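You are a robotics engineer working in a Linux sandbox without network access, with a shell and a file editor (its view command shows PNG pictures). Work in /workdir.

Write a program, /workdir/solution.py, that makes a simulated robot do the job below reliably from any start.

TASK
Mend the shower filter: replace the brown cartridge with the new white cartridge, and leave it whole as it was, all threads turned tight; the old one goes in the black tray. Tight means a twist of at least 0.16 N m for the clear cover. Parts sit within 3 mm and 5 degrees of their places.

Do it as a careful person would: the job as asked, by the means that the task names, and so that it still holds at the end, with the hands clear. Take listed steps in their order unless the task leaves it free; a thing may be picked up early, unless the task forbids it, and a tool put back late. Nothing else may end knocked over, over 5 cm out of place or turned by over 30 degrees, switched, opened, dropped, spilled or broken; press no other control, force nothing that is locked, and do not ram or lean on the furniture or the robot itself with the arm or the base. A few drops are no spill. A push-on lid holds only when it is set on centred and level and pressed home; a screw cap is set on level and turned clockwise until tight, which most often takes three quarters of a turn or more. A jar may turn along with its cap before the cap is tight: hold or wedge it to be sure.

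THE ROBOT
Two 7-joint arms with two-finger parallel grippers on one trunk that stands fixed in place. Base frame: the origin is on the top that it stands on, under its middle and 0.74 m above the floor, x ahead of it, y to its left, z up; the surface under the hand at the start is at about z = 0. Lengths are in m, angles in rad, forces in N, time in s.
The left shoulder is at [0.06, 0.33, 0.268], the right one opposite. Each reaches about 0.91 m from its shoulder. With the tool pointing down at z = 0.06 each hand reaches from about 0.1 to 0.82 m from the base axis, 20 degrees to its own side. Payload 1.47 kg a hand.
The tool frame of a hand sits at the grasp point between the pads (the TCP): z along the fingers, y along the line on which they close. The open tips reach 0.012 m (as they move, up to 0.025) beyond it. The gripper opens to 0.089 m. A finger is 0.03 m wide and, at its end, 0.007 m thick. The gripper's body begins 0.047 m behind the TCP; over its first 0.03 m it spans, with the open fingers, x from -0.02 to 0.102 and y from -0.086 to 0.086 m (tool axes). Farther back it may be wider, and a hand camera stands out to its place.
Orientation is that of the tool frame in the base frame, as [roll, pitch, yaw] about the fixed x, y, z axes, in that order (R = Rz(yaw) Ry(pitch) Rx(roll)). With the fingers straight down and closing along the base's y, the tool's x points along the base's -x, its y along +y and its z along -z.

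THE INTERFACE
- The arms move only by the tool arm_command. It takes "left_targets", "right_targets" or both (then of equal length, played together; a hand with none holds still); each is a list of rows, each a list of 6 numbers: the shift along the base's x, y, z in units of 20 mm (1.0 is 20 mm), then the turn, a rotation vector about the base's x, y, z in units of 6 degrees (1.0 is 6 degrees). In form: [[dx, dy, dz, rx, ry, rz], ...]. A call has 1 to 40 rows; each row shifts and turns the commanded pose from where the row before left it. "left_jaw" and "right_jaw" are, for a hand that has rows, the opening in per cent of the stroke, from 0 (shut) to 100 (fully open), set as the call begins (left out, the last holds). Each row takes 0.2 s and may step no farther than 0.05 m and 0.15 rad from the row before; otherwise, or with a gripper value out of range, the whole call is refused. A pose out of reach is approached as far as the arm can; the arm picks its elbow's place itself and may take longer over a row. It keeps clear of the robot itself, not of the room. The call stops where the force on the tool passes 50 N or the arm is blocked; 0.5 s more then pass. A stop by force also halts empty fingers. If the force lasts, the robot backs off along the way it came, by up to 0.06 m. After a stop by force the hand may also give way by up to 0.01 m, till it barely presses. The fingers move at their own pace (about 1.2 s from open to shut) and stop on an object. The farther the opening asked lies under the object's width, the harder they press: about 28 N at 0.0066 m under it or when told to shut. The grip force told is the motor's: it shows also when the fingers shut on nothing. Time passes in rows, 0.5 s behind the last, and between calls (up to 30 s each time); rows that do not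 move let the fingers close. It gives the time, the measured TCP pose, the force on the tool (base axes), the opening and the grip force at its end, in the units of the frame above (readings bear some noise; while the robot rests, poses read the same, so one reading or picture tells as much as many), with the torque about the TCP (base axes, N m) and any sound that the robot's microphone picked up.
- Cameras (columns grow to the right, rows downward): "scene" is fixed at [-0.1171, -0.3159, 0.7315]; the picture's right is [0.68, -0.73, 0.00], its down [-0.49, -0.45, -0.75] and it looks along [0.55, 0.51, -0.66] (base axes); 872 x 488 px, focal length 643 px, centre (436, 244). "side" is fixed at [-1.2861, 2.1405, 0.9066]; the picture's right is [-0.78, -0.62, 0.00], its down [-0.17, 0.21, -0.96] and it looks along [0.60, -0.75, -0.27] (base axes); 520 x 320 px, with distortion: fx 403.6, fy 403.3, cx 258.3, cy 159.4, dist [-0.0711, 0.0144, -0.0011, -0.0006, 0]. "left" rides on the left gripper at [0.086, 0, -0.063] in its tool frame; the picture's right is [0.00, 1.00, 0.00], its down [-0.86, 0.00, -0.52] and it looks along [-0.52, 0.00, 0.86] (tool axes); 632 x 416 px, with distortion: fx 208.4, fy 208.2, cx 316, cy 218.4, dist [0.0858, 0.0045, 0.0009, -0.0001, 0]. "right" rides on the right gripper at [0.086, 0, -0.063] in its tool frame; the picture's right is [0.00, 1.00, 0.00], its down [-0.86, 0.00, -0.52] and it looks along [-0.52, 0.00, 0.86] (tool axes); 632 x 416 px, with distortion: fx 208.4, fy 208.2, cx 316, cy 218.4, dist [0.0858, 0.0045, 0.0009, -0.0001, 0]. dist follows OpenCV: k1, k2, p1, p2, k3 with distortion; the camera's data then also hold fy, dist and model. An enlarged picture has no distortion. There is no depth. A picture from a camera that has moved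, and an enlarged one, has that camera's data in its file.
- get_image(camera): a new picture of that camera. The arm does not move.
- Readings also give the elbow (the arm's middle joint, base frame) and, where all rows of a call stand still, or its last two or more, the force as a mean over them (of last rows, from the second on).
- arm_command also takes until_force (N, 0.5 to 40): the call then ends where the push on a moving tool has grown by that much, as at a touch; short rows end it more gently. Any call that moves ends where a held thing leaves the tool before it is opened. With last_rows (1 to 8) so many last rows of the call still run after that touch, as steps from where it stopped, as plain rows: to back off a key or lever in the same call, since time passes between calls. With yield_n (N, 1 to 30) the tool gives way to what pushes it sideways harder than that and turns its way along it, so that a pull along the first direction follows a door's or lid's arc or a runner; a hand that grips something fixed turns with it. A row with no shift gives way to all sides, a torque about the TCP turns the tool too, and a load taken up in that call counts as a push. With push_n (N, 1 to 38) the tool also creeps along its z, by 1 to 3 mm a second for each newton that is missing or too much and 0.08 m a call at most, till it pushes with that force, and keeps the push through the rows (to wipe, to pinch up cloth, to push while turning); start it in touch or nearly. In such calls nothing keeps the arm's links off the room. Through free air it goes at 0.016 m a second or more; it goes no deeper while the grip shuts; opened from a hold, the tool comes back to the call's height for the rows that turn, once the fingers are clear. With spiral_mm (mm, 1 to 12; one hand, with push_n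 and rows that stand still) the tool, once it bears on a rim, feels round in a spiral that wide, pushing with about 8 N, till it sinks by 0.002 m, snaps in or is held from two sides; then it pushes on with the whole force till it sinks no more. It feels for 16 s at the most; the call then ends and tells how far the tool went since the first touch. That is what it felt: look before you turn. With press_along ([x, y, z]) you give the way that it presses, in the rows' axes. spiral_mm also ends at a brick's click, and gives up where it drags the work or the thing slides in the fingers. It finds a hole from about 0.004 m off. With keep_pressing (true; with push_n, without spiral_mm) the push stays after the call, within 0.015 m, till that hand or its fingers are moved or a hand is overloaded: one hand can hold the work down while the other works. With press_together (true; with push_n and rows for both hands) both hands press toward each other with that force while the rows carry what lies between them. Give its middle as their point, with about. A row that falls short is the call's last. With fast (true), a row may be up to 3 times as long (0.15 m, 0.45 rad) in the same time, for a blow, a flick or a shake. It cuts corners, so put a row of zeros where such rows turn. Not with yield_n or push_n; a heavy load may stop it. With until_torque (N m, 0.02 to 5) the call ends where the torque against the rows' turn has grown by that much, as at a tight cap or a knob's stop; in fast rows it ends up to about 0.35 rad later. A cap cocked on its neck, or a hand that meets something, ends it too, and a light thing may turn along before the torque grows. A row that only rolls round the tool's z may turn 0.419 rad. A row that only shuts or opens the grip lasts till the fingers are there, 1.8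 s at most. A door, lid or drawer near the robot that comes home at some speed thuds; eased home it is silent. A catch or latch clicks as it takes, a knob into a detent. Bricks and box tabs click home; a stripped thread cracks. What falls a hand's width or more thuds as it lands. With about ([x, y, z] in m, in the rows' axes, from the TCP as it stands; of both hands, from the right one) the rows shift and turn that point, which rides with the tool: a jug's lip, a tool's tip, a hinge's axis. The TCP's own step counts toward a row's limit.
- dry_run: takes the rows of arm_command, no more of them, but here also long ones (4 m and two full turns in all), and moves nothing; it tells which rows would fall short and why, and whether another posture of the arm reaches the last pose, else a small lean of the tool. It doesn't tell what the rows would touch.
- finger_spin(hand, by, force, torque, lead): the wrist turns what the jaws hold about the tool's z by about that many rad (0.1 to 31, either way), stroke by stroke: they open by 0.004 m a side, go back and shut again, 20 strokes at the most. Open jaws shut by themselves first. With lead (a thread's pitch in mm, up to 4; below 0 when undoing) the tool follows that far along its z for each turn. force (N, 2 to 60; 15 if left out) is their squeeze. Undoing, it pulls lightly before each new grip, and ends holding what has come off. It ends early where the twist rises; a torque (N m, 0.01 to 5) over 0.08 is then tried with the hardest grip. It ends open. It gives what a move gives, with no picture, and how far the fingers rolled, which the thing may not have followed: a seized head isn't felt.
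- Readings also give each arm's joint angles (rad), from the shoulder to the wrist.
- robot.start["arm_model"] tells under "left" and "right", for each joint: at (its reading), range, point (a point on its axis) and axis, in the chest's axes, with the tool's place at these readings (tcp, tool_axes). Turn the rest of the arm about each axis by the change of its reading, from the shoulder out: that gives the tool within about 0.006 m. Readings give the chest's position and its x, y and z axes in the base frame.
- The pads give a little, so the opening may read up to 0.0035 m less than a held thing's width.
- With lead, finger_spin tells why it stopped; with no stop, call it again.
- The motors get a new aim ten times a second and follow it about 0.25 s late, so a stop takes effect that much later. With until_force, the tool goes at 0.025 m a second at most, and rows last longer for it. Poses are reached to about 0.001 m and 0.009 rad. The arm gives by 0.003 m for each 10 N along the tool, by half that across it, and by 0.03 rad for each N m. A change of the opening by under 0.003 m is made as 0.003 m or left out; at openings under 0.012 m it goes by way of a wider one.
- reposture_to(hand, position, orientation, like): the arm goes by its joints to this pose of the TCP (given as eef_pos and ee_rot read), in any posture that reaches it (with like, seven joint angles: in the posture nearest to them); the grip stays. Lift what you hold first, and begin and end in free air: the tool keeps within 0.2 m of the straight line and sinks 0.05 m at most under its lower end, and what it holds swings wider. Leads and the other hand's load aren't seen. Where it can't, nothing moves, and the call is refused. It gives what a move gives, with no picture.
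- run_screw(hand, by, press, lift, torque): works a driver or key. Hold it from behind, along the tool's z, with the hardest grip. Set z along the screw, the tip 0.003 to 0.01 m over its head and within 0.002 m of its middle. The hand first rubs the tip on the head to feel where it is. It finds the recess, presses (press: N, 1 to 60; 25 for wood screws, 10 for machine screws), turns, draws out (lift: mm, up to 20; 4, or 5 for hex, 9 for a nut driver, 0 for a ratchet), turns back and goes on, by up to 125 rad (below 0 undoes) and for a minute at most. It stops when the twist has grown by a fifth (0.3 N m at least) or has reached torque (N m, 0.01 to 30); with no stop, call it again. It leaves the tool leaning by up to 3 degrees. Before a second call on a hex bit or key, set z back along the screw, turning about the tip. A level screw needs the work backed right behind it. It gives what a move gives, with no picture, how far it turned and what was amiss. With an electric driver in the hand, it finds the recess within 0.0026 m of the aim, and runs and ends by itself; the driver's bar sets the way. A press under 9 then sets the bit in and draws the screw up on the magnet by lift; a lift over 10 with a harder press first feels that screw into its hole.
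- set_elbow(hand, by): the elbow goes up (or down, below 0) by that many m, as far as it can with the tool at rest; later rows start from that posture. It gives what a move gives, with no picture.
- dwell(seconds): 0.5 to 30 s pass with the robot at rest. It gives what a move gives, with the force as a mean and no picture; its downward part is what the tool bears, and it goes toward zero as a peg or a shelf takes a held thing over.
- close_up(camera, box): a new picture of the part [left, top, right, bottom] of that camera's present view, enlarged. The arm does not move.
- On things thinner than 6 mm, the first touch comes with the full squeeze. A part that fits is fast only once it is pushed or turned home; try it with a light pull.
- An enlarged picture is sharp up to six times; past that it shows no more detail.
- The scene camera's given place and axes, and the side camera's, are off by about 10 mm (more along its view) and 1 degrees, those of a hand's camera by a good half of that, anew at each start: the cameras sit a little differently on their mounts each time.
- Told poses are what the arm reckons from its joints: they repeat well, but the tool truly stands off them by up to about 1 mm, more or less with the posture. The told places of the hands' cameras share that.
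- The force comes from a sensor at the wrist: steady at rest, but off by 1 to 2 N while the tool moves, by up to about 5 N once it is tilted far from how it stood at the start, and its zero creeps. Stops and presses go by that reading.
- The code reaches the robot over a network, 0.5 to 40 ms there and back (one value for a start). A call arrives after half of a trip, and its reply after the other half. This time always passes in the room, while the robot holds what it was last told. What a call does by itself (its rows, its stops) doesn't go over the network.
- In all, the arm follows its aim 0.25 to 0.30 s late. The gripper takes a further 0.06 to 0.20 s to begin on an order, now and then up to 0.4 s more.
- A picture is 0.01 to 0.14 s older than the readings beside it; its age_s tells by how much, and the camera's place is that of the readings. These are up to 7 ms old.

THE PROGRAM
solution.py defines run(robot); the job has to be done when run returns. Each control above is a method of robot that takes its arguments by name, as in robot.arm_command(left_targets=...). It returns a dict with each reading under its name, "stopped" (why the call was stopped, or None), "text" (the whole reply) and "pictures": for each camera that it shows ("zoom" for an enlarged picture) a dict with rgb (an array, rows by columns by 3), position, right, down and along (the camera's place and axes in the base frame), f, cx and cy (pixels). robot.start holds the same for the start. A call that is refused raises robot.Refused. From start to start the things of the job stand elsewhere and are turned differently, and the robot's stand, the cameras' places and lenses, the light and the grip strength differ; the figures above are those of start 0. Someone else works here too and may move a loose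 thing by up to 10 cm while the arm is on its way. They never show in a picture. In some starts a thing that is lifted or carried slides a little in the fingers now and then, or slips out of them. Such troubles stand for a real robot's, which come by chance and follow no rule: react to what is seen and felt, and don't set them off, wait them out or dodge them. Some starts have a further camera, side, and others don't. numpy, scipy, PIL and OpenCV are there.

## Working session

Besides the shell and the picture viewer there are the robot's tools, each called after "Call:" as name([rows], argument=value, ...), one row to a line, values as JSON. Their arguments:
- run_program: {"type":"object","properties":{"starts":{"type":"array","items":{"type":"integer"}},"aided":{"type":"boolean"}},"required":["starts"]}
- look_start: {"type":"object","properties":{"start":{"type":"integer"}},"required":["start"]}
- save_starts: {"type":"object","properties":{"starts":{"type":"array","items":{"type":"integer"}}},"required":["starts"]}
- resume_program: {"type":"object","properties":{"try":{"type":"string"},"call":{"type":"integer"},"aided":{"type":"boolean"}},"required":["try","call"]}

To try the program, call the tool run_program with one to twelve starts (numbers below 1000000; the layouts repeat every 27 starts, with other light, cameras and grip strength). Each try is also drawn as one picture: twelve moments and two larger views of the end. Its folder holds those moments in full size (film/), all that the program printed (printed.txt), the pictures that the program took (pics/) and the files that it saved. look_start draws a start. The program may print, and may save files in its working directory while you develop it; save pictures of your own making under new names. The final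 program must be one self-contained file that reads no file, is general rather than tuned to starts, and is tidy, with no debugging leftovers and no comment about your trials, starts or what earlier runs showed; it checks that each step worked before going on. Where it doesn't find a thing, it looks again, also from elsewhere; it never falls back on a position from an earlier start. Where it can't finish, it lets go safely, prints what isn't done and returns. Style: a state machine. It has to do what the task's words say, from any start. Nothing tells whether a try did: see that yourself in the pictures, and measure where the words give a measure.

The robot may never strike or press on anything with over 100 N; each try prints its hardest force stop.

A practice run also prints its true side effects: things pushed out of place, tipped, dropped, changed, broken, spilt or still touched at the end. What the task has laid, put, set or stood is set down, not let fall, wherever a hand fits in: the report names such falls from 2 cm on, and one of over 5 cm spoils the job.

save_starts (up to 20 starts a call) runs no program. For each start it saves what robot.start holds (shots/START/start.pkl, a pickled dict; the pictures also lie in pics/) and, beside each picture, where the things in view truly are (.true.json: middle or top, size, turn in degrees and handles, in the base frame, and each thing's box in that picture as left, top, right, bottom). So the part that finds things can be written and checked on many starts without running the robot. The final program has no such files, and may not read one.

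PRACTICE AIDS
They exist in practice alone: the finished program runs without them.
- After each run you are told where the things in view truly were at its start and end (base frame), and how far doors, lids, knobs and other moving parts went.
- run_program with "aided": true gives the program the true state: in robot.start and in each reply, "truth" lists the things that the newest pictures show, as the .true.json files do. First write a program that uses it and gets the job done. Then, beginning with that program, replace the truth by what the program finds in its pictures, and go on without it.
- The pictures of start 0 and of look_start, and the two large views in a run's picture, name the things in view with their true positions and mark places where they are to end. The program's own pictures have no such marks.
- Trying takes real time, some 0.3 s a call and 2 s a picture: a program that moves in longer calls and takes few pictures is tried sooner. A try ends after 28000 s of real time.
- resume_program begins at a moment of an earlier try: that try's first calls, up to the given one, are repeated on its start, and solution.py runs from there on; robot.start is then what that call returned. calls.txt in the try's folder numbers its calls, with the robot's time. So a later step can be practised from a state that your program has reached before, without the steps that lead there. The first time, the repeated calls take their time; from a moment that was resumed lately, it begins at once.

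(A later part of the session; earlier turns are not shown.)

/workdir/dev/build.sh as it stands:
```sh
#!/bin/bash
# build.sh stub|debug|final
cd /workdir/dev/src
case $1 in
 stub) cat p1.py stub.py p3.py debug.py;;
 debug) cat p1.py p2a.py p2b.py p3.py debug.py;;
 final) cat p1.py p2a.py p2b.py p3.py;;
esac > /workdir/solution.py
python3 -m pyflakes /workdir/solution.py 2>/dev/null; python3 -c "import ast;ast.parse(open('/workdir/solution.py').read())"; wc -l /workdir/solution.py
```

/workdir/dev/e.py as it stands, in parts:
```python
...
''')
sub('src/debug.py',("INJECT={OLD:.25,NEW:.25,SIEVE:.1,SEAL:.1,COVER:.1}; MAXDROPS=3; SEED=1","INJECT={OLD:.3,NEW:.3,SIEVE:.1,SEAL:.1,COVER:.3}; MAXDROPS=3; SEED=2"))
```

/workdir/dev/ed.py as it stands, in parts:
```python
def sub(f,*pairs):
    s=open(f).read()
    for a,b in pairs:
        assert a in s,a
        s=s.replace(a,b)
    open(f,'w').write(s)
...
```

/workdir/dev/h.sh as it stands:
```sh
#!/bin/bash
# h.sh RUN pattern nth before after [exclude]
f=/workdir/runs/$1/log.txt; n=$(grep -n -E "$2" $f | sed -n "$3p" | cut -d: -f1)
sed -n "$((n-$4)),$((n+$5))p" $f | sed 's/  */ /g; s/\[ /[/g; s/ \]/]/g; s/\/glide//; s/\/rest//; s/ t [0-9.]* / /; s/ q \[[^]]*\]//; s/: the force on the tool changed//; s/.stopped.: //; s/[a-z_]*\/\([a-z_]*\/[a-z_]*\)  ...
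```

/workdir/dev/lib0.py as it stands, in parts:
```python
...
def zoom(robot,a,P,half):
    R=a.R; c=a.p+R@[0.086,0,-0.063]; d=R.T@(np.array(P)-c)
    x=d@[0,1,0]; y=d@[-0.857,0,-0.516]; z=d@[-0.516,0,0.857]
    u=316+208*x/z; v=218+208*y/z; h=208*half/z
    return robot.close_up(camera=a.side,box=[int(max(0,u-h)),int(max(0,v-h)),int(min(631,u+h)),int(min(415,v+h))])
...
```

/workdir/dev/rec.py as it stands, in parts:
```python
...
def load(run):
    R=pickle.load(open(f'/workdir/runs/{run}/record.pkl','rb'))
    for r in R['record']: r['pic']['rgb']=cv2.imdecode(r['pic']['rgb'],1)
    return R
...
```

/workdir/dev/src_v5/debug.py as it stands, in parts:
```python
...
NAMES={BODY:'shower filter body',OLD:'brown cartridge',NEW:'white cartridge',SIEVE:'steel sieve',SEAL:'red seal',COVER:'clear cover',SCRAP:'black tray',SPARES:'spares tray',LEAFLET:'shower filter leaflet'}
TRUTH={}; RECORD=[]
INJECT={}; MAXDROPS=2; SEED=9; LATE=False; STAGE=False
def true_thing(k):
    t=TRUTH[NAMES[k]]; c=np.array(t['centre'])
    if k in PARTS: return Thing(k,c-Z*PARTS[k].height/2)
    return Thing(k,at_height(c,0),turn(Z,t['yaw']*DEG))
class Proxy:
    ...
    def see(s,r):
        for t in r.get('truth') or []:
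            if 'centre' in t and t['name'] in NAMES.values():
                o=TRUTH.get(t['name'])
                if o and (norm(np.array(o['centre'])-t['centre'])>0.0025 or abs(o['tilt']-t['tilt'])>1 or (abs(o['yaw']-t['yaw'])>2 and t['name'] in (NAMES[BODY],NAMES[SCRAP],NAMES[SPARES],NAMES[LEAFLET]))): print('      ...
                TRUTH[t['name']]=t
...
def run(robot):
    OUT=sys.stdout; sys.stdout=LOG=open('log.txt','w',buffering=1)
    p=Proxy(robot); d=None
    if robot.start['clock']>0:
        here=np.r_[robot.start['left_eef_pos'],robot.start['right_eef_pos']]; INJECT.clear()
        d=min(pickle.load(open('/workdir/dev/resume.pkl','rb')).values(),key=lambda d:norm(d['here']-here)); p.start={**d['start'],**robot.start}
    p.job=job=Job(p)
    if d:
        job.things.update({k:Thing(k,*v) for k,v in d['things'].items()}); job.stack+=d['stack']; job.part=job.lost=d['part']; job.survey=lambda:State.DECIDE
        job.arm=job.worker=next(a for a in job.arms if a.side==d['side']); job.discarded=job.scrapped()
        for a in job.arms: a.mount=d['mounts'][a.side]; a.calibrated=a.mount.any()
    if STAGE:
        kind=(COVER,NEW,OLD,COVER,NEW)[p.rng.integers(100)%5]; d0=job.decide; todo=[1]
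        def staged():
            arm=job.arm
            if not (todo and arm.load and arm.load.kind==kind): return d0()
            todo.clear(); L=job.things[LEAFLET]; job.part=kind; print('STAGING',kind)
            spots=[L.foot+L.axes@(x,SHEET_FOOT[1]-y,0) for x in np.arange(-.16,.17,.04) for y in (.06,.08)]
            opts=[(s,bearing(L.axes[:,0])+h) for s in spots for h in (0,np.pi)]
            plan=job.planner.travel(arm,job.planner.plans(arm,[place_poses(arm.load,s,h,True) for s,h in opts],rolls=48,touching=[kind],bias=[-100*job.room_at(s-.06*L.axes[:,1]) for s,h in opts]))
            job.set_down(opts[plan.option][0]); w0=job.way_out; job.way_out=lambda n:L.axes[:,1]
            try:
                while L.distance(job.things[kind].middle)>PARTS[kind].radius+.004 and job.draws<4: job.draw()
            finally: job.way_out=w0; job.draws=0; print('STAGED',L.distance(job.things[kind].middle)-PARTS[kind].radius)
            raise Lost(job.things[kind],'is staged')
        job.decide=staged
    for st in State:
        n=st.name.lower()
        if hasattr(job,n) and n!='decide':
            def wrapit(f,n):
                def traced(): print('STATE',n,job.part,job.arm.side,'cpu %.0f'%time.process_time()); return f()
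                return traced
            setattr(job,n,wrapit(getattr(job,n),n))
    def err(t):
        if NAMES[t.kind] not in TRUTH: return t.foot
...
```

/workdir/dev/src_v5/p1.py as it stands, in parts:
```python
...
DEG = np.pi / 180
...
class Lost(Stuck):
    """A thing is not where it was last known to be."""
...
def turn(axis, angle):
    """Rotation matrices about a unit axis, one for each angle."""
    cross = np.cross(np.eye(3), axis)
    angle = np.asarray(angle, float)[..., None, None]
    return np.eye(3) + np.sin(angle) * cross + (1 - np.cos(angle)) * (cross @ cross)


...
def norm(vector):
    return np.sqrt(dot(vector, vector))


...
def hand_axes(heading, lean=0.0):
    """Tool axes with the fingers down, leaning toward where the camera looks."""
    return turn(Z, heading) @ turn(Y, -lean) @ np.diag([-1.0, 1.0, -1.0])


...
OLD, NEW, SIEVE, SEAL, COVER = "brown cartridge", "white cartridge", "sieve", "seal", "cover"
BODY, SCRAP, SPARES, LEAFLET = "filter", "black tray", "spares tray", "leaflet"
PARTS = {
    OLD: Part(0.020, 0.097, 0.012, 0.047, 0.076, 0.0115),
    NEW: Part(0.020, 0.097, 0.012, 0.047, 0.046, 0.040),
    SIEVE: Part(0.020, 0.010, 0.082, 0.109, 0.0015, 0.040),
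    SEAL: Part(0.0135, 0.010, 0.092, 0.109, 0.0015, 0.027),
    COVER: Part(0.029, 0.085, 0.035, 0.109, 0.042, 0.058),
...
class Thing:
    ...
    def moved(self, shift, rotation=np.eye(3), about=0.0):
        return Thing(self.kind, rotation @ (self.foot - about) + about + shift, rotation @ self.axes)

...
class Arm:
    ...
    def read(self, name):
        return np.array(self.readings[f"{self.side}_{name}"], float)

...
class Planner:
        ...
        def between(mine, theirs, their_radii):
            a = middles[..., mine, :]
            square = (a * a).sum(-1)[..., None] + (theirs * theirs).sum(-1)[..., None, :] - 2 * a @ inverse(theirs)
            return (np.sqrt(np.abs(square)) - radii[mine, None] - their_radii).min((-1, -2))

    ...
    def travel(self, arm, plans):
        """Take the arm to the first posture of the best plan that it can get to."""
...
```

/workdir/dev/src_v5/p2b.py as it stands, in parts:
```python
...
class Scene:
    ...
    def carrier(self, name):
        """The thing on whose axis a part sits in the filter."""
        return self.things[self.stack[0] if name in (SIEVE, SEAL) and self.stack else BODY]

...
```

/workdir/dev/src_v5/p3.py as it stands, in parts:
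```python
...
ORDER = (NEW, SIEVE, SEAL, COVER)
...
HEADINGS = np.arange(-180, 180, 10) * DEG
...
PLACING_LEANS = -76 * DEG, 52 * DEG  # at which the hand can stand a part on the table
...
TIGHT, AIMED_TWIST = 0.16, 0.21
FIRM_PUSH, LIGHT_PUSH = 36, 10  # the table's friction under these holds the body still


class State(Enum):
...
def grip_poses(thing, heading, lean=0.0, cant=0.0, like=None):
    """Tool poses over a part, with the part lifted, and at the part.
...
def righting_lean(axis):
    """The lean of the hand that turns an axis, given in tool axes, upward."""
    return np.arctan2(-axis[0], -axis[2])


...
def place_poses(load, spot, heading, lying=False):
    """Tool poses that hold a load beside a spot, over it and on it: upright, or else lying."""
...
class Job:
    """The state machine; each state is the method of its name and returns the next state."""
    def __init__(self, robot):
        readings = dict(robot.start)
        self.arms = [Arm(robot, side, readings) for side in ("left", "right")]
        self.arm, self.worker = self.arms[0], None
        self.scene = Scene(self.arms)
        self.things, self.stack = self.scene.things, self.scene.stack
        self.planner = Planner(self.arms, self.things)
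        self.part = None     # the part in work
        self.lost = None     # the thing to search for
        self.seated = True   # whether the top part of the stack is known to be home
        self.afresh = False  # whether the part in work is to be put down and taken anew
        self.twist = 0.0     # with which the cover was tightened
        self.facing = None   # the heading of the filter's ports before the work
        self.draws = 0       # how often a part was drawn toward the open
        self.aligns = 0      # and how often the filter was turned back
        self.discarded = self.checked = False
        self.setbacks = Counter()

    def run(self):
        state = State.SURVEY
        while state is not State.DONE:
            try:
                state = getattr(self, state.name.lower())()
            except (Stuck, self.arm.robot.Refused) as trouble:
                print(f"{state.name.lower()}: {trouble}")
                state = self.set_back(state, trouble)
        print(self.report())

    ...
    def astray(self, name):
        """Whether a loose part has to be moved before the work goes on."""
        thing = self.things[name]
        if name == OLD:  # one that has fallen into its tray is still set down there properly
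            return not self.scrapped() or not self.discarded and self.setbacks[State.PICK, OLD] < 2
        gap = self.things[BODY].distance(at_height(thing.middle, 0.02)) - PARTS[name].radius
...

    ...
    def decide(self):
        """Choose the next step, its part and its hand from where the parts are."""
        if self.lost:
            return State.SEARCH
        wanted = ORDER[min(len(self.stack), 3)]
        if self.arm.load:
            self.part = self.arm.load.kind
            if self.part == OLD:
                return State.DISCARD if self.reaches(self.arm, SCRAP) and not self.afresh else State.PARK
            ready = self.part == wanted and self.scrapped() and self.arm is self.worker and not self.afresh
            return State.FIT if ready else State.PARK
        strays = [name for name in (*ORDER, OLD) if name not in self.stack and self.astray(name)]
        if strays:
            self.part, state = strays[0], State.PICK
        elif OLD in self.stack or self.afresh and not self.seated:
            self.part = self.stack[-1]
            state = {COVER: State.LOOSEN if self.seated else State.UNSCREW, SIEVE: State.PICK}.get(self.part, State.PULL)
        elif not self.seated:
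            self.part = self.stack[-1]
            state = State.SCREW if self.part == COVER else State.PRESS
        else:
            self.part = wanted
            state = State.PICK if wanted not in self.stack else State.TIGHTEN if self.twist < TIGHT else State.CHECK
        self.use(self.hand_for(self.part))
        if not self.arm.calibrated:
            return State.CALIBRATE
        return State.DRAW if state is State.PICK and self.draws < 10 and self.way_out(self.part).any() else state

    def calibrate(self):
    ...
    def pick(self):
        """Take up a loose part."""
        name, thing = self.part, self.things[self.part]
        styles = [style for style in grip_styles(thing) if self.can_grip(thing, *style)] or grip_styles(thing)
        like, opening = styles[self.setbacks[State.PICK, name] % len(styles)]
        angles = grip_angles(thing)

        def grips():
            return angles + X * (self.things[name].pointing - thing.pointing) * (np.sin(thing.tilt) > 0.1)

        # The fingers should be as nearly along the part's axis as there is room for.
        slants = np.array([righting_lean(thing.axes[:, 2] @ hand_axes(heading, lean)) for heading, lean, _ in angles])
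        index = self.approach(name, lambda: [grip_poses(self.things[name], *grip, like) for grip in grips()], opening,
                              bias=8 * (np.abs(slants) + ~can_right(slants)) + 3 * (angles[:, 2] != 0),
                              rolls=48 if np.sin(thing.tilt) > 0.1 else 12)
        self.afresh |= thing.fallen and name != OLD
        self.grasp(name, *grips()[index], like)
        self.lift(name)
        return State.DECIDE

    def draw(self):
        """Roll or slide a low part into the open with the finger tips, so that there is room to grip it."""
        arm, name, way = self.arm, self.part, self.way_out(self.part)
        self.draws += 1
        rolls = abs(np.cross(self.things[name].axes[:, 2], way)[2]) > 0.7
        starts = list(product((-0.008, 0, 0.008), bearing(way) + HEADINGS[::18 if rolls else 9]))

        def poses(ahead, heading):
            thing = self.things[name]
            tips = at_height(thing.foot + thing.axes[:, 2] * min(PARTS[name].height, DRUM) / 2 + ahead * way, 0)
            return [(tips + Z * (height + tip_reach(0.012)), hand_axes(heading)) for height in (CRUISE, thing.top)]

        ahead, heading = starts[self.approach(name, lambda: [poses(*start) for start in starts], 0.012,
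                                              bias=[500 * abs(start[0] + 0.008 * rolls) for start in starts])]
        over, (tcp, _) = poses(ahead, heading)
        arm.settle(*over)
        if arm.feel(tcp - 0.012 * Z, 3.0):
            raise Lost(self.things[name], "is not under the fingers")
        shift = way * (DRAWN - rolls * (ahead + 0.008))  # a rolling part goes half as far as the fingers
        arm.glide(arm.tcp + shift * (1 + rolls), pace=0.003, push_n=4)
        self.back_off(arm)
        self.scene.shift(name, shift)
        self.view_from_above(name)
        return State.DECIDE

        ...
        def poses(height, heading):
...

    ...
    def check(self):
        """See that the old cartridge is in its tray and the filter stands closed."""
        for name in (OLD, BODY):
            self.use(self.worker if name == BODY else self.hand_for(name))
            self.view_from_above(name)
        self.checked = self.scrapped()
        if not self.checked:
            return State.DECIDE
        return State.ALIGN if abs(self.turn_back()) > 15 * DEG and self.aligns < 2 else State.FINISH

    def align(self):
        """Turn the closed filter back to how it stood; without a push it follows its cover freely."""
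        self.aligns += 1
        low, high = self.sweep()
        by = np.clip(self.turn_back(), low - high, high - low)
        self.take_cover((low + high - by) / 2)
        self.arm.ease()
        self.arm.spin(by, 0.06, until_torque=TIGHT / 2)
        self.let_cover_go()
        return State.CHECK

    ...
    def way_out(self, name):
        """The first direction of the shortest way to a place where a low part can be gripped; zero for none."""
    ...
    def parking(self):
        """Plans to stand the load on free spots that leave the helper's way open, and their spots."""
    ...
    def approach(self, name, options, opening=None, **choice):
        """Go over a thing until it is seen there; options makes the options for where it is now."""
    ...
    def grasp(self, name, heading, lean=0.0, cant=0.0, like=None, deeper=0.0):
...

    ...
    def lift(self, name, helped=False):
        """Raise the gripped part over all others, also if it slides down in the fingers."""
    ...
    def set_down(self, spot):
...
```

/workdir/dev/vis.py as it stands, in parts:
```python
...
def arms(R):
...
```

```bash
cd /workdir/dev && python3 - <<'E'
from ed import *
sub('src/debug.py',
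("; p.start={**d['start'],**robot.start}\n",
"""; p.start={**d['start'],**robot.start}
        if norm(d['here']-here)>0.003:
            for c in ('scene','left','right'): p.see(robot.get_image(camera=c))
            th={k:true_thing(k) for k in NAMES}; st=[k for k in (OLD,*ORDER) if norm((th[k].foot-th[BODY].foot)[:2])<0.006]
            d=dict(d,things={k:(t.foot,t.axes) for k,t in th.items()},stack=st,part=RESUME_PART,side='left' if th[NEW].foot[1]>0 else 'right',mounts=dict(left=np.zeros(6),right=np.zeros(6)))
"""),
("TRUTH={}; RECORD=[]\n","TRUTH={}; RECORD=[]; RESUME_PART=SEAL; MAXCALLS=150\n"),
("            s.n+=1\n            who=","            s.n+=1\n            if MAXCALLS and s.n>MAXCALLS: raise RuntimeError('enough')\n            who="))
E
./build.sh debug
```

```text
2111 /workdir/solution.py
```

Call:
resume_program(try="062_start8122", call=270, aided=true)

```text
start 8122: the program ran to its end; ended at 586 s after 153 calls; force stops 0; side effects: filter new is still touched; picture: runs/063_start8122/film.png
truly, at the start (base frame, m): shower filter body middle [0.224, 0.105, 0.024], turned -124.0 degrees; white cartridge middle [0.247, 0.276, 0.054], turned -85.0 degrees; steel sieve middle [0.224, 0.105, 0.087], turned -124.0 degrees; red seal middle [0.224, 0.105, 0.097], turned -124.0 degrees; clear cover middle [0.224, 0.105, 0.078], turned -124.0 degrees; brown cartridge middle [0.224, 0.105, 0.061], turned -124.0 degrees; black tray top [0.21, -0.078, 0.005], turned -62.0 degrees; shower filter leaflet middle [0.554, 0.062, 0.133], turned -95.0 degrees; spares tray middle [0.273, 0.324, 0.008], turned -85.0 degrees; black tray middle [0.21, -0.078, 0.011], turned -62.0 degrees; toy boat middle [0.2, 0.65, 0.018],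 turned -20.0 degrees
truly, at the end (base frame, m): shower filter body middle [0.208, 0.066, 0.024], turned -92.0 degrees; white cartridge middle [0.208, 0.066, 0.061], turned -124.0 degrees; steel sieve middle [0.369, -0.037, 0.005], turned -83.0 degrees; red seal middle [0.328, 0.048, 0.005], turned -116.0 degrees; clear cover middle [0.345, 0.162, 0.043], turned 47.0 degrees; brown cartridge middle [0.201, -0.081, 0.054], turned 58.0 degrees; black tray top [0.21, -0.078, 0.005], turned -62.0 degrees; black tray middle [0.21, -0.078, 0.011], turned -62.0 degrees; spares tray middle [0.273, 0.324, 0.008], turned -85.0 degrees; shower filter leaflet middle [0.554, 0.062, 0.133], turned -95.0 degrees
Traceback (most recent call last):
RuntimeError: enough
SUMMARY calls 151 pictures 65 setbacks {} cpu 37
```

```bash
cd /workdir/dev && ./h.sh 063_start8122 "STATE pick" 1 4 70
```

```text
 V sight fit 0.66 filte e[-7.1 -5.] yaw 1 sieve e[-7.6 -4.5 0.] tilt 1/0
 V calibrate [0.0038 0.0015 0.0085 -0.0098 0.0026 0.] filte e[0.4 0.2] yaw 1
STATE pick sieve left cpu 24
 #47 approach/travel/swing l [0.209 0.0627 0.1742] F [0.2 -0.1 -0.1] Mz 0.0 w 0.0884 0.1 
 #48 spread/jaw l [0.209 0.0628 0.1742] F [0.2 0. 0.2] Mz 0.01 w 0.0616 0.0 
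 V sight fit 0.66 filte e[0.2 -0.] yaw 1 sieve e[-0.3 0.4 0.] tilt 1/0
 #51 grasp/feel l [0.2092 0.0623 0.1078] F [-0.1 -0.3 0.2] Mz 0.01 w 0.0616 0.0 
 #52 grip/jaw l [0.2092 0.0623 0.1079] F [-0.2 0. 0.3] Mz 0.0 w 0.0395 27.5 
 #53 lift/rise l [0.209 0.0627 0.1403] F [0.2 -0.3 -0.3] Mz -0.01 w 0.0395 27.2 
 #54 lift/rise l [0.2087 0.063 0.1763] F [0.2 0. -0.6] Mz -0.02 w 0.0395 26.9 
 T steel sieve [0.209, 0.063, 0.155] -93.0 0
 V inspect fit 0.83 0.83 sieve e[-0.5 0.1 0.4] tilt 1/0 load [0.0001 -0.0001 0.0259] [0.0103 -0.0012 -0.9999]
STATE park sieve left cpu 26
 #56 travel/swing l [0.3952 -0.037 0.1762] F [-0.2 0. 0.1] Mz 0.01 w 0.0395 26.4 
 T steel sieve [0.395, -0.037, 0.155] -83.0 0
 V inspect fit 0.86 0.86 sieve e[0.4 -0.2 0.2] tilt 0/0 load [0.0006 -0.0002 0.026] [0.0107 0.0021 -0.9999]
 #59 set_down/settle l [0.3692 -0.0371 0.1762] F [0.2 0.2 -0.4] Mz 0.0 w 0.0395 27.0 
 #60 set_down/feel l [0.3691 -0.0371 0.0392] F [-0.1 -0.1 -0.1] Mz 0.01 w 0.0395 26.9 
 #61 set_down/feel l [0.3697 -0.0373 0.0261] F [0.3 0. 0.5] Mz 0.02 w 0.0395 26.9 {'row 9 ( '}
 #62 set_down/feel l [0.3698 -0.0374 0.0261] F [0.1 0.2 0.5] Mz 0.01 w 0.0395 26.8 {'row 3 ( '}
 #63 release/jaw l [0.3697 -0.0374 0.026] F [0. -0.1 -0.1] Mz 0.02 w 0.0536 0.1 
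 #64 release/rise l [0.3692 -0.0375 0.1753] F [-0.2 0.2 -0.2] Mz 0.0 w 0.0536 0.0 
 #65 view_from_above/travel/swing l [0.3688 -0.0373 0.1748] F [-0.2 0.1 -0.1] Mz 0.02 w 0.0536 0.1 {'unlike': array([-0.15, -0. , 0.15, 0. , -0.02, -0
 T steel sieve [0.369, -0.037, 0.005] -83.0 0
 V sight fit 0.91 sieve e[0.9 -0.3 0.] tilt 0/0 
STATE pull brown cartridge left cpu 29
 #68 pull/travel/swing l [0.2053 0.0637 0.1748] F [0.6 0.4 -0.2] Mz -0.01 w 0.0536 0.1 
 #69 pull/travel/swing r [0.2859 -0.0014 0.1844] F [0.5 -0.8 0.4] Mz -0.05 w 0.0697 0.1 
 V sight fit 0.77 sieve e[1.6 -0.5 -0.] tilt 0/0 
 V sight fit 0.66 filte e[0.6 -0.6] yaw 16 brown e[0.5 -0.5 -0.] tilt 0/0
 #73 pull/jaw r [0.2861 -0.0016 0.1845] F [0.6 -0.7 0.3] Mz -0.03 w 0.0697 0.2 
 #74 pull/feel r [0.2563 0.022 0.0739] F [0.7 -0.4 0.4] Mz 0.01 w 0.0697 0.0 
 #75 pull/feel r [0.2212 0.0534 0.0582] F [0.7 -0.7 0.1] Mz -0.03 w 0.0697 0.0 
 #76 grip/jaw r [0.2211 0.0533 0.0581] F [0.9 -0.6 0.5] Mz 0.0 w 0.0484 27.1 
 V sight fit 0.65 filte e[0.5 -0.4] yaw 18 brown e[0.4 -0.3 -0.] tilt 0/0
 #78 spread/jaw l [0.2056 0.0634 0.1749] F [0.6 0.5 0.3] Mz -0.01 w 0.0335 0.2 
 #79 grasp/settle l [0.2065 0.0661 0.1745] F [0.4 0.3 0.1] Mz -0.02 w 0.0335 0.0 
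 #80 grasp/feel l [0.2063 0.0656 0.1164] F [0.5 0.5 0.4] Mz -0.01 w 0.0335 0.1 
 #81 grip/jaw l [0.2062 0.0656 0.1164] F [0.3 0.5 0.5] Mz -0.08 w 0.012 27.5 
 #82 lift/rise l [0.2059 0.0652 0.1602] F [0.4 0.3 -0.7] Mz -0.01 w 0.012 27.7 
 #83 lift/rise l [0.2061 0.0661 0.2534] F [0.3 0.4 -0.5] Mz 0.0 w 0.012 28.1 
 T brown cartridge [0.209, 0.064, 0.198] -92.0 0
 V inspect fit 0.69 0.69 brown e[0.1 -0.5 -0.9] tilt 0/0 load [0.0156 -0.0002 0.1037] [-0.1864 0.0008 -0.9825]
 #85 withdraw/jaw r [0.2212 0.0531 0.058] F [0.8 -0.8 0.2] Mz -0.04 w 0.0699 0.0 
 #86 pull/withdraw r [0.2577 0.0225 0.0734] F [0.8 -0.7 0.5] Mz -0.02 w 0.0699 0.1 
 #87 pull/withdraw r [0.2865 -0.0023 0.1853] F [1. -0.7 0.5] Mz 0.01 w 0.0699 0.2 
 #88 stand_by/travel/swing r [0.3296 -0.48 0.38] F [0.3 -0.2 0.] Mz -0.01 w 0.0699 0.1 
STATE discard brown cartridge left cpu 32
 #89 view_from_above/travel/swing l [0.2942 0.0215 0.2449] F [0.1 0.1 -0.3] Mz 0.0 w 0.012 27.6 
 T brown cartridge [0.289, 0.025, 0.189] -92.0 11
 #91 discard/travel/swing l [0.1944 -0.0613 0.2545] F [0. -0.3 -0.5] Mz -0.01 w 0.012 27.9 {'unlike': array([-0.12, -0. , 0.12, 0. , 0.01, -0. , -0.01
 T brown cartridge [0.193, -0.057, 0.198] 58.0 0
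 V inspect fit 0.68 0.68 brown e[0.4 -0.8 0.3] tilt 0/0 load [0.0154 -0.0005 0.1036] [-0.1787 0.0024 -0.9839]
 #93 set_down/settle l [0.2032 -0.084 0.2548] F [0.1 0.2 -0.4] Mz 0.02 w 0.012 27.9 
```

```bash
cd /workdir/dev && ./h.sh 063_start8122 "STATE search" 1 0 110 | head -34; cd ../runs/062_start8122/pics; ls | grep -E "^(30|31|32|33)" | grep png | tr '\n' ' '; python3 - <<'E'
import glob,cv2,numpy as np
fs=[f for f in sorted(glob.glob('*zoom.png')) if 305<int(f[:3])<336]
ims=[cv2.resize(cv2.imread(f),(320,240)) for f in fs][:8]
for i,f in zip(ims,fs): cv2.putText(i,f[:3],(5,20),0,.7,(0,255,255),2)
ims+= [ims[0]*0]*(8-len(ims))
cv2.imwrite('/workdir/dev/m.png',np.vstack([np.hstack(ims[:4]),np.hstack(ims[4:])]))
E
```

```text
STATE search seal left cpu 1
 #1 search/travel/swing l [0.3281 0.0475 0.2204] F [-0.1 0.2 0.1] Mz 0.0 w 0.0408 0.1 
 #2 spread/jaw l [0.3281 0.0474 0.22] F [0.1 -0.1 -0.3] Mz 0.01 w 0.0884 0.0 
 V sight fit 0.97 seal e[-4.1 -7.7 0.] tilt 0/180 
 V sight fit 0.97 seal e[-4.1 -7.7 0.] tilt 0/180 
 V sight fit 0.26 seal e[-18.6 -14.8 8.5] tilt 90/180 
 V sight fit 0.25 seal e[-16.1 -13.4 8.5] tilt 90/180 
 V sight fit 0.25 seal e[-9.1 -5.3 8.5] tilt 90/180 
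 V sight fit 0.98 seal e[-4.1 -7.8 0.] tilt 180/180 
 V sight fit 0.97 seal e[-4.1 -7.8 0.] tilt 180/180 
 V sight fit 0.97 seal e[-4.1 -7.7 5.] tilt 0/180 
 V sight fit 0.96 seal e[-4.1 -7.7 5.2] tilt 0/180 
 V sight fit 0.44 seal e[-4.7 -8.4 7.6] tilt 129/180 
 V sight fit 0.50 seal e[-4. -7.9 5.1] tilt 138/180 
 V sight fit 0.38 seal e[-6.1 -8.7 12.4] tilt 49/180 
 V sight fit 0.78 seal e[-0.3 -5.3 -5.8] tilt 19/180 
 V sight fit 0.42 seal e[-0.6 -5.8 -5.1] tilt 56/180 
 V sight fit 0.74 seal e[-2. -6.5 6.] tilt 34/180 
 #13 search/travel/swing l [0.3237 0.0399 0.2195] F [0.2 0.3 0.2] Mz -0.01 w 0.0884 0.0 
 V sight fit 0.70 cover e[9.4 0. -0.5] tilt 0/0 
 V sight fit 0.97 seal e[9.4 -0.1 0.] tilt 0/180 
 V sight fit 0.97 seal e[9.4 -0.2 0.] tilt 0/180 
 V sight fit 0.29 seal e[13.4 -4.2 8.5] tilt 90/180 
 V sight fit 0.26 seal e[13. -4.6 8.5] tilt 90/180 
 V sight fit 0.20 seal e[19.3 -5.6 8.5] tilt 90/180 
 V sight fit 0.98 seal e[9.4 -0.2 0.] tilt 180/180 
 V sight fit 0.97 seal e[9.4 -0.2 0.] tilt 180/180 
 V sight fit 0.97 seal e[9.4 -0.1 5.5] tilt 0/180 
 V sight fit 0.98 seal e[9.5 -0.2 6.] tilt 0/180 
 V sight fit 0.53 seal e[13.7 -1.6 20.5] tilt 26/180 
 V sight fit 0.80 seal e[7.4 2.1 0.1] tilt 17/180 
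 V sight fit 0.67 seal e[7.4 1.1 7.7] tilt 37/180 
 V sight fit 0.80 seal e[7.1 1.5 4.5] tilt 31/180 
 V sight fit 0.39 seal e[10.7 -0.9 11.3] tilt 46/180 
306_left.png 307_zoom.png 309_left.png 310_zoom.png 316_zoom.png 318_left.png 319_zoom.png 331_left.png 332_zoom.png 334_left.png 335_zoom.png 
```

View /workdir/dev/m.png

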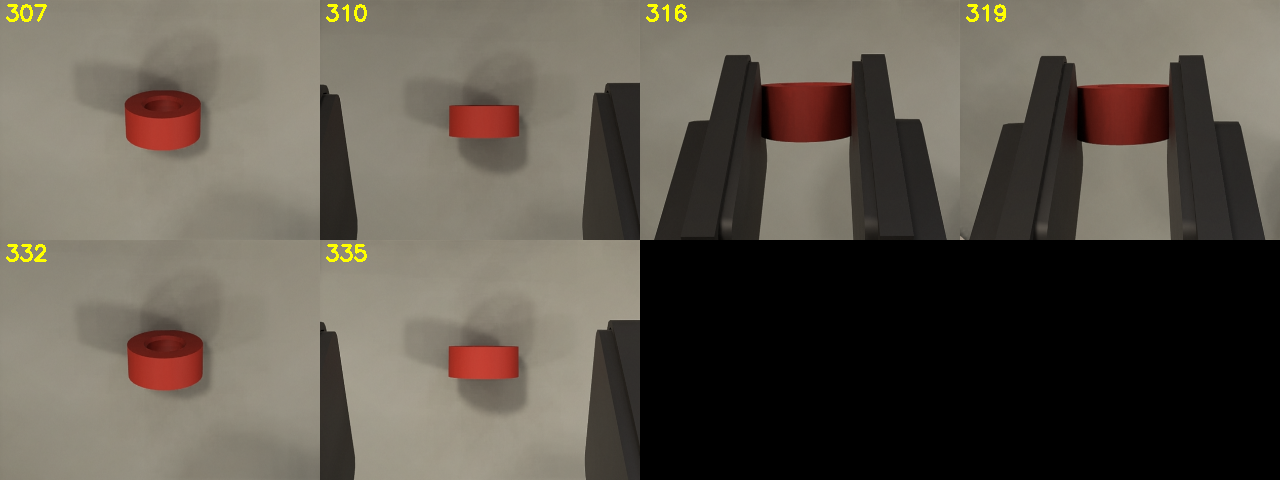

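```bash
cd /workdir/dev && cat > w2.py <<'E'
import pickle,sys,json
exec(''.join(open(f'src/{p}.py').read() for p in('p1','p2a','p2b','p3')))
np.set_printoptions(precision=3,suppress=True,linewidth=200)
R=pickle.load(open('/workdir/runs/063_start8122/record.pkl','rb'))
class Rb: start=R['start']; Refused=KeyError
def mk():
    job=Job(Rb); r=R['record'][0]
    job.things.update({k:Thing(k,*v) for k,v in r['things'].items()}); job.stack+=r['stack']; job.arm=job.worker=job.arms[0]; return job
if __name__=='__main__':
    for n in (284,293,309,318,529,542,554,564):
        j=json.load(open(f'/workdir/runs/062_start8122/pics/{n}_left.json')); A=np.array([j['right'],j['down'],j['along']]).T
        T=A@np.array([[0,1,0],[-.857,0,-.515],[-.515,0,.857]]); h=np.arctan2(-T[0,1],T[1,1]); z=turn(Z,-h)@T[:,2]
        print(n,'heading %.0f lean %.0f'%(h/DEG,np.arctan2(z[0],-z[2])/DEG),'tcp',j['position']-T@[.086,0,-.063])
    print(hand_axes(0,30*DEG)[:,2])
    for kind in (SEAL,SIEVE):
      for head in (0,180):
        for lean in range(-55,30,10):
            job=mk(); job.part=kind; arm=job.arm
            if kind in job.stack: job.stack.remove(kind)
            job.things.pop(SEAL); job.things.pop(kind,0)
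            t=Thing(kind,np.array([.328,.048,PARTS[kind].radius]),turn(Y,np.pi/2)); tcp,axes=grip_poses(t,head*DEG,lean*DEG)[-1]
            arm.load=Thing(kind,(t.foot-tcp)@axes,axes.T@t.axes); arm.readings['left_grip_width']=PARTS[kind].grip_width
            plans,spots=job.parking(); p=arm.load.moved(*plans[0].poses[-1])
            print(kind,head,lean,'slant %.0f'%(righting_lean(arm.load.axes[:,2])/DEG),len(plans),'placed tilt %.0f'%(p.tilt/DEG),spots[plans[0].option])
E
python3 w2.py
```

```text
284 heading 30 lean -40 tcp [0.341 0.029 0.169]
293 heading 30 lean -40 tcp [0.365 0.042 0.179]
309 heading 30 lean -40 tcp [0.343 0.03  0.17 ]
318 heading 30 lean -42 tcp [0.365 0.044 0.181]
529 heading 31 lean -45 tcp [0.344 0.03  0.168]
542 heading 60 lean -45 tcp [0.371 0.019 0.178]
554 heading 60 lean -50 tcp [ 0.359 -0.002  0.166]
564 heading 120 lean 40 tcp [0.324 0.032 0.173]
[ 0.5    0.    -0.866]
seal 0 -55 slant 35 519 placed tilt 0 [0.329 0.043 0.   ]
seal 0 -45 slant 45 521 placed tilt 90 [0.349 0.023 0.   ]
seal 0 -35 slant 55 798 placed tilt 90 [0.349 0.023 0.   ]
seal 0 -25 slant 65 1181 placed tilt 90 [0.349 0.023 0.   ]
seal 0 -15 slant 75 1405 placed tilt 90 [0.349 0.003 0.   ]
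seal 0 -5 slant 85 1405 placed tilt 90 [0.349 0.003 0.   ]
seal 0 5 slant 95 1374 placed tilt 90 [0.349 0.003 0.   ]
seal 0 15 slant 105 1262 placed tilt 90 [0.349 0.003 0.   ]
seal 0 25 slant 115 955 placed tilt 90 [0.349 0.003 0.   ]
seal 180 -55 slant -145 352 placed tilt 90 [0.089 0.163 0.   ]
seal 180 -45 slant -135 513 placed tilt 90 [0.349 0.003 0.   ]
seal 180 -35 slant -125 772 placed tilt 90 [0.349 0.003 0.   ]
seal 180 -25 slant -115 1174 placed tilt 90 [0.349 0.003 0.   ]
seal 180 -15 slant -105 1406 placed tilt 90 [0.349 0.003 0.   ]
seal 180 -5 slant -95 1412 placed tilt 90 [0.349 0.023 0.   ]
seal 180 5 slant -85 1382 placed tilt 90 [0.329 0.043 0.   ]
seal 180 15 slant -75 1283 placed tilt 90 [0.349 0.003 0.   ]
seal 180 25 slant -65 980 placed tilt 90 [0.349 0.023 0.   ]
sieve 0 -55 slant 35 491 placed tilt 0 [0.329 0.043 0.   ]
sieve 0 -45 slant 45 512 placed tilt 90 [0.349 0.023 0.   ]
sieve 0 -35 slant 55 794 placed tilt 90 [0.349 0.023 0.   ]
sieve 0 -25 slant 65 1187 placed tilt 90 [0.349 0.023 0.   ]
sieve 0 -15 slant 75 1397 placed tilt 90 [0.349 0.023 0.   ]
sieve 0 -5 slant 85 1391 placed tilt 90 [0.349 0.023 0.   ]
sieve 0 5 slant 95 1384 placed tilt 90 [0.349 0.023 0.   ]
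sieve 0 15 slant 105 1310 placed tilt 90 [0.369 0.023 0.   ]
sieve 0 25 slant 115 951 placed tilt 90 [0.349 0.023 0.   ]
sieve 180 -55 slant -145 364 placed tilt 90 [0.089 0.183 0.   ]
sieve 180 -45 slant -135 496 placed tilt 90 [0.089 0.183 0.   ]
sieve 180 -35 slant -125 781 placed tilt 90 [0.109 0.163 0.   ]
sieve 180 -25 slant -115 1181 placed tilt 90 [0.349 0.023 0.   ]
sieve 180 -15 slant -105 1395 placed tilt 90 [0.369 0.003 0.   ]
sieve 180 -5 slant -95 1395 placed tilt 90 [0.349 0.023 0.   ]
sieve 180 5 slant -85 1394 placed tilt 90 [0.329 0.043 0.   ]
sieve 180 15 slant -75 1310 placed tilt 90 [0.349 0.023 0.   ]
sieve 180 25 slant -65 968 placed tilt 90 [0.349 0.023 0.   ]
```

```bash
cd /workdir/dev && cat > w3.py <<'E'
from w2 import *
import w2
job=mk(); arm=job.arm
for k in (SEAL,COVER,NEW): job.things.pop(k)
for kind,like in ((SEAL,SEAL),(SIEVE,SIEVE),(NEW,NEW),(NEW,OLD),(COVER,COVER)):
    ok=[]
    for lean in range(-90,75,2):
        t=Thing(kind,np.array([.36,.15,0])); tcp,axes=grip_poses(t,0,lean*DEG,like=like)[-1]
        arm.load=Thing(kind,(t.foot-tcp)@axes,axes.T@t.axes); arm.readings['left_grip_width']=PARTS[like].grip_width
        w2.PLACING_LEANS=(-2,2)
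        if job.planner.plans(arm,[place_poses(arm.load,t.foot,h) for h in HEADINGS],touching=[kind],opening=PARTS[kind].grip_width+.022): ok.append(lean)
    print(kind,like,min(ok),max(ok))
E
python3 w3.py; grep -n "PLACING_LEANS\|can_right\|LAYING_LEANS" src/*.py
```

```text
seal seal -62 40
sieve sieve -62 40
white cartridge white cartridge -88 62
white cartridge brown cartridge -90 74
cover cover -86 60
src/p3.py:15:PLACING_LEANS = -76 * DEG, 52 * DEG  # at which the hand can stand a part on the table
src/p3.py:16:LAYING_LEANS = -70 * DEG, 42 * DEG   # and at which it can lay one down
src/p3.py:86:def can_right(lean):
src/p3.py:88:    return abs(lean - np.clip(lean, *PLACING_LEANS)) < 15 * DEG
src/p3.py:94:    upright = can_right(lean) and not lying
src/p3.py:95:    flat = min(wrap(lean - np.pi / 2), wrap(lean + np.pi / 2), key=lambda flat: abs(flat - np.mean(LAYING_LEANS)))
src/p3.py:96:    axes = hand_axes(heading, np.clip(lean, *PLACING_LEANS) if upright else np.clip(flat, *LAYING_LEANS))
src/p3.py:327:                              bias=8 * (np.abs(slants) + ~can_right(slants)) + 3 * (angles[:, 2] != 0),
```

```bash
cd /workdir/dev && python3 - <<'E'
from ed import *
sub('src/p1.py',('BODY, SCRAP, SPARES, LEAFLET = "filter", "black tray", "spares tray", "leaflet"\n','BODY, SCRAP, SPARES, LEAFLET = "filter", "black tray", "spares tray", "leaflet"\nRINGS = SIEVE, SEAL\n'))
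sub('src/p2b.py',("in (SIEVE, SEAL)","in RINGS"))
sub('src/p3.py',("in (SIEVE, SEAL)","in RINGS"),
("""PLACING_LEANS = -76 * DEG, 52 * DEG  # at which the hand can stand a part on the table
LAYING_LEANS = -70 * DEG, 42 * DEG   # and at which it can lay one down
""","""LAYING_LEANS = -70 * DEG, 42 * DEG  # at which the hand can lay a part on the table
"""),
('''def can_right(lean):
    """Whether a part that needs this lean can be set down so nearly upright that it stands."""
    return abs(lean - np.clip(lean, *PLACING_LEANS)) < 15 * DEG
''','''def placing_lean(kind, lean):
    """The nearest lean that keeps the hand off the table, and whether a part set down with it ends upright."""
    low, high, play = np.array((-56, 36, 24) if kind in RINGS else (-76, 52, 15)) * DEG
    nearest = np.clip(lean, low, high)
    return nearest, abs(lean - nearest) < play
'''),
("    upright = can_right(lean) and not lying\n","    nearest, stands = placing_lean(load.kind, lean)\n    upright = stands and not lying\n"),
("np.clip(lean, *PLACING_LEANS) if upright","nearest if upright"),
("        index = self.approach(name, lambda: [grip_poses(self.things[name], *grip, like)","        _, stands = placing_lean(name, slants)\n        index = self.approach(name, lambda: [grip_poses(self.things[name], *grip, like)"),
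("~can_right(slants)","~stands"),
("""        self.draws = 0       # how often a part was drawn toward the open
        self.aligns = 0      # and how often the filter was turned back
""",""),
("        self.setbacks = Counter()\n","        self.visits, self.setbacks = Counter(), Counter()\n"),
("        while state is not State.DONE:\n","        while state is not State.DONE:\n            self.visits[state] += 1\n"),
("        if self.lost:\n            return State.SEARCH\n","        if self.visits[State.DECIDE] > MOST_STEPS:\n            return State.FINISH\n        if self.lost:\n            return State.SEARCH\n"),
("        return State.DRAW if state is State.PICK and self.draws < 10 and self.way_out(self.part).any() else state\n",
 "        if state is State.PICK and self.visits[State.DRAW] < 10 and self.way_out(self.part).any():\n            return State.DRAW\n        return state\n"),
("        self.draws += 1\n",""),("        self.aligns += 1\n",""),
("self.aligns < 2","self.visits[State.ALIGN] < 2"),
("FIRM_PUSH, LIGHT_PUSH = 36, 10  # the table's friction under these holds the body still\n","FIRM_PUSH, LIGHT_PUSH = 36, 10  # the table's friction under these holds the body still\nMOST_STEPS = 150\n"))
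between('src/debug.py',"    if STAGE:","    for st in State:","""    if STAGE:
        d0=job.decide; todo=[SEAL,SIEVE]
        def staged():
            arm=job.arm; kind=next((k for k in todo if k in job.things and k not in job.stack),None)
            if not todo and not arm.load and not job.lost and not any(job.astray(k) for k in RINGS): return State.FINISH
            if arm.load or job.lost or not kind: return d0()
            todo.remove(kind); job.part=kind; print('STAGING',kind); spot=job.things[kind].foot
            h=HEADINGS[job.approach(kind,lambda:[grip_poses(job.things[kind],h,34*DEG) for h in HEADINGS],.06)]
            job.grasp(kind,h,34*DEG); job.lift(kind)
            job.planner.travel(arm,job.planner.plans(arm,[place_poses(arm.load,spot,h,True) for h in HEADINGS],rolls=48,touching=[kind],bias=p.rng.random(36)*5))
            try: job.set_down(spot)
            finally: print('STAGED',TRUTH[NAMES[kind]]['tilt'])
            raise Lost(job.things[kind],'is staged')
        job.decide=staged
""")
sub('src/debug.py',("MAXCALLS=150","MAXCALLS=700"),("STAGE=False","STAGE=True"))
E
./build.sh debug; python3 w2.py | grep -E "^seal" | head -5
```

```text
2116 /workdir/solution.py
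seal 0 -55 slant 35 519 placed tilt 0 [0.329 0.043 0.   ]
seal 0 -45 slant 45 514 placed tilt 9 [0.329 0.043 0.   ]
seal 0 -35 slant 55 534 placed tilt 19 [0.329 0.043 0.   ]
seal 0 -25 slant 65 1181 placed tilt 90 [0.349 0.023 0.   ]
seal 0 -15 slant 75 1405 placed tilt 90 [0.349 0.003 0.   ]
```

Call:
run_program(starts=[8122,8123,8120,8118], aided=true)

```text
start 8122: the program ran to its end; ended at 481 s after 308 calls; force stops 0; side effects: none; picture: runs/064_start8122/film.png
truly, at the start (base frame, m): shower filter body middle [0.224, 0.105, 0.024], turned -124.0 degrees; white cartridge middle [0.247, 0.276, 0.054], turned -85.0 degrees; steel sieve middle [0.224, 0.105, 0.087], turned -124.0 degrees; red seal middle [0.224, 0.105, 0.097], turned -124.0 degrees; clear cover middle [0.224, 0.105, 0.078], turned -124.0 degrees; brown cartridge middle [0.224, 0.105, 0.061], turned -124.0 degrees; black tray top [0.21, -0.078, 0.005], turned -62.0 degrees; shower filter leaflet middle [0.554, 0.062, 0.133], turned -95.0 degrees; spares tray middle [0.273, 0.324, 0.008], turned -85.0 degrees; black tray middle [0.21, -0.078, 0.011], turned -62.0 degrees; toy boat middle [0.2, 0.65, 0.018], turned -20.0 degrees
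truly, at the end (base frame, m): 
STAGING seal
STAGED 90
decide: the seal is staged
STAGING sieve
decide: the sieve slipped from the fingers
Not done: the white cartridge is not fitted; the sieve is not fitted; the seal is not fitted; the cover is not fitted; the brown cartridge is not in the black tray; the cover is not tightened.
SUMMARY calls 307 pictures 126 setbacks {('DECIDE', 'seal'): 1, ('DECIDE', 'sieve'): 1} cpu 77

start 8123: the program ran to its end; ended at 684 s after 504 calls; force stops 0; side effects: none; picture: runs/064_start8123/film.png
truly, at the start (base frame, m): shower filter body middle [0.503, 0.093, 0.024], turned 64.0 degrees; white cartridge middle [0.468, -0.084, 0.054], turned 83.0 degrees; steel sieve middle [0.503, 0.093, 0.087], turned 64.0 degrees; red seal middle [0.503, 0.093, 0.097], turned 64.0 degrees; clear cover middle [0.503, 0.093, 0.078], turned 64.0 degrees; brown cartridge middle [0.503, 0.093, 0.061], turned 64.0 degrees; black tray top [0.487, 0.317, 0.005], turned 58.0 degrees; shower filter leaflet middle [0.181, 0.025, 0.133], turned 91.0 degrees; spares tray middle [0.433, -0.125, 0.008], turned 83.0 degrees; black tray middle [0.487, 0.317, 0.011], turned 58.0 degrees
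truly, at the end (base frame, m): shower filter body middle [0.507, 0.098, 0.024], turned 116.0 degrees; white cartridge middle [0.468, -0.083, 0.054], turned 83.0 degrees; steel sieve middle [0.365, -0.126, 0.025], turned 40.0 degrees; red seal middle [0.387, 0.178, 0.005], turned -160.0 degrees; clear cover middle [0.39, 0.041, 0.043], turned -129.0 degrees; brown cartridge middle [0.507, 0.098, 0.061], turned 116.0 degrees; black tray top [0.487, 0.317, 0.005], turned 58.0 degrees; folding card middle [0.163, -0.69, 0.132], turned 90.0 degrees; toy boat middle [0.5, -0.45, 0.018], turned 160.0 degrees; black tray middle [0.487, 0.317, 0.011], turned 58.0 degrees
STAGING seal
decide: the right arm has no clear way
STAGING sieve
STAGED 90
decide: the sieve is staged
search: the sieve is nowhere to be seen
search: the sieve is nowhere to be seen
Not done: the white cartridge is not fitted; the sieve is not fitted; the seal is not fitted; the cover is not fitted; the brown cartridge is not in the black tray; the cover is not tightened.
SUMMARY calls 504 pictures 282 setbacks {('DECIDE', 'seal'): 1, ('DECIDE', 'sieve'): 1, ('SEARCH', 'sieve'): 2} cpu 181

start 8120: the program ran to its end; ended at 702 s after 484 calls; force stops 0; side effects: none; picture: runs/064_start8120/film.png
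truly, at the start (base frame, m): shower filter body middle [0.404, 0.112, 0.024], turned -82.0 degrees; white cartridge middle [0.288, 0.306, 0.054], turned -87.0 degrees; steel sieve middle [0.404, 0.112, 0.087], turned -82.0 degrees; red seal middle [0.404, 0.112, 0.097], turned -82.0 degrees; clear cover middle [0.404, 0.112, 0.078], turned -82.0 degrees; brown cartridge middle [0.404, 0.112, 0.061], turned -82.0 degrees; black tray top [0.297, -0.062, 0.005], turned -98.0 degrees; black tray middle [0.297, -0.062, 0.011], turned -98.0 degrees; shower filter leaflet middle [0.587, 0.226, 0.133], turned -85.0 degrees; spares tray middle [0.316, 0.352, 0.008], turned -87.0 degrees
truly, at the end (base frame, m): shower filter body middle [0.412, 0.108, 0.024], turned -40.0 degrees; white cartridge middle [0.288, 0.306, 0.054], turned -87.0 degrees; steel sieve middle [0.454, -0.053, 0.02], turned 160.0 degrees; red seal middle [0.312, 0.188, 0.005], turned 45.0 degrees; clear cover middle [0.275, -0.192, 0.043], turned 41.0 degrees; brown cartridge middle [0.412, 0.108, 0.06], turned -40.0 degrees; black tray top [0.297, -0.062, 0.005], turned -98.0 degrees; spares tray middle [0.316, 0.352, 0.008], turned -87.0 degrees; toy boat middle [0.25, 0.7, 0.018], turned -20.0 degrees
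STAGING seal
STAGED 90
decide: the seal is staged
STAGING sieve
STAGED 90
decide: the sieve is staged
search: the sieve is nowhere to be seen
search: the sieve is nowhere to be seen
Not done: the white cartridge is not fitted; the sieve is not fitted; the seal is not fitted; the cover is not fitted; the brown cartridge is not in the black tray; the cover is not tightened.
SUMMARY calls 481 pictures 258 setbacks {('DECIDE', 'seal'): 1, ('DECIDE', 'sieve'): 1, ('SEARCH', 'sieve'): 2} cpu 181

start 8118: the program ran to its end; ended at 395 s after 274 calls; force stops 0; side effects: none; picture: runs/064_start8118/film.png
truly, at the start (base frame, m): shower filter body middle [0.288, 0.112, 0.024], turned -66.0 degrees; white cartridge middle [0.302, 0.333, 0.054], turned -91.0 degrees; steel sieve middle [0.288, 0.112, 0.087], turned -66.0 degrees; red seal middle [0.288, 0.112, 0.097], turned -66.0 degrees; clear cover middle [0.288, 0.112, 0.078], turned -66.0 degrees; brown cartridge middle [0.288, 0.112, 0.061], turned -66.0 degrees; black tray top [0.331, -0.066, 0.005], turned -72.0 degrees; shower filter leaflet middle [0.576, 0.057, 0.133], turned -91.0 degrees; black tray middle [0.331, -0.066, 0.011], turned -72.0 degrees; spares tray middle [0.332, 0.378, 0.008], turned -91.0 degrees; toy boat middle [0.25, 0.7, 0.018], turned -20.0 degrees
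truly, at the end (base frame, m): shower filter body middle [0.291, 0.106, 0.024], turned -29.0 degrees; white cartridge middle [0.302, 0.333, 0.054], turned -91.0 degrees; steel sieve middle [0.291, 0.106, 0.087], turned -29.0 degrees; red seal middle [0.171, 0.145, 0.013], turned 130.0 degrees; clear cover middle [0.373, 0.206, 0.043], turned 125.0 degrees; brown cartridge middle [0.291, 0.106, 0.061], turned -29.0 degrees; black tray top [0.331, -0.066, 0.005], turned -72.0 degrees; spares tray middle [0.332, 0.378, 0.008], turned -91.0 degrees; toy boat middle [0.25, 0.7, 0.018], turned -20.0 degrees
STAGING seal
STAGED 90
decide: the seal is staged
park: the left arm has no clear way
park: the left arm has no clear way
park: the left arm has no clear way
park: the left arm has no clear way
park: the left arm has no clear way
park: the left arm has no clear way
Not done: the white cartridge is not fitted; the sieve is not fitted; the seal is not fitted; the cover is not fitted; the brown cartridge is not in the black tray; the cover is not tightened.
SUMMARY calls 212 pictures 69 setbacks {('DECIDE', 'seal'): 1, ('PARK', 'seal'): 6} cpu 111
```

```bash
cd /workdir/runs; for r in 064_*; do echo $r; grep -E "^STA" $r/log.txt | awk '{printf "%s | ", ($1=="STATE")?$2" "$3:$0}' | sed 's/.*STAGING seal//'; echo; done
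```

```text
064_start8118
 | STAGED 90 | recover seal | search seal | pick seal | park seal | recover seal | park seal | recover seal | park seal | recover seal | park seal | recover seal | park seal | recover seal | park seal | finish seal | park seal | 
064_start8120
 | STAGED 90 | recover seal | search seal | pick seal | park seal | pick sieve | park sieve | STAGING sieve | STAGED 90 | recover sieve | search sieve | recover sieve | search sieve | finish sieve | 
064_start8122
 | STAGED 90 | recover seal | search seal | pick seal | park seal | pick seal | park seal | pick sieve | park sieve | STAGING sieve | recover sieve | search sieve | finish sieve | 
064_start8123
 | recover seal | park seal | pick sieve | park sieve | STAGING sieve | STAGED 90 | recover sieve | search sieve | recover sieve | search sieve | finish sieve | 
```

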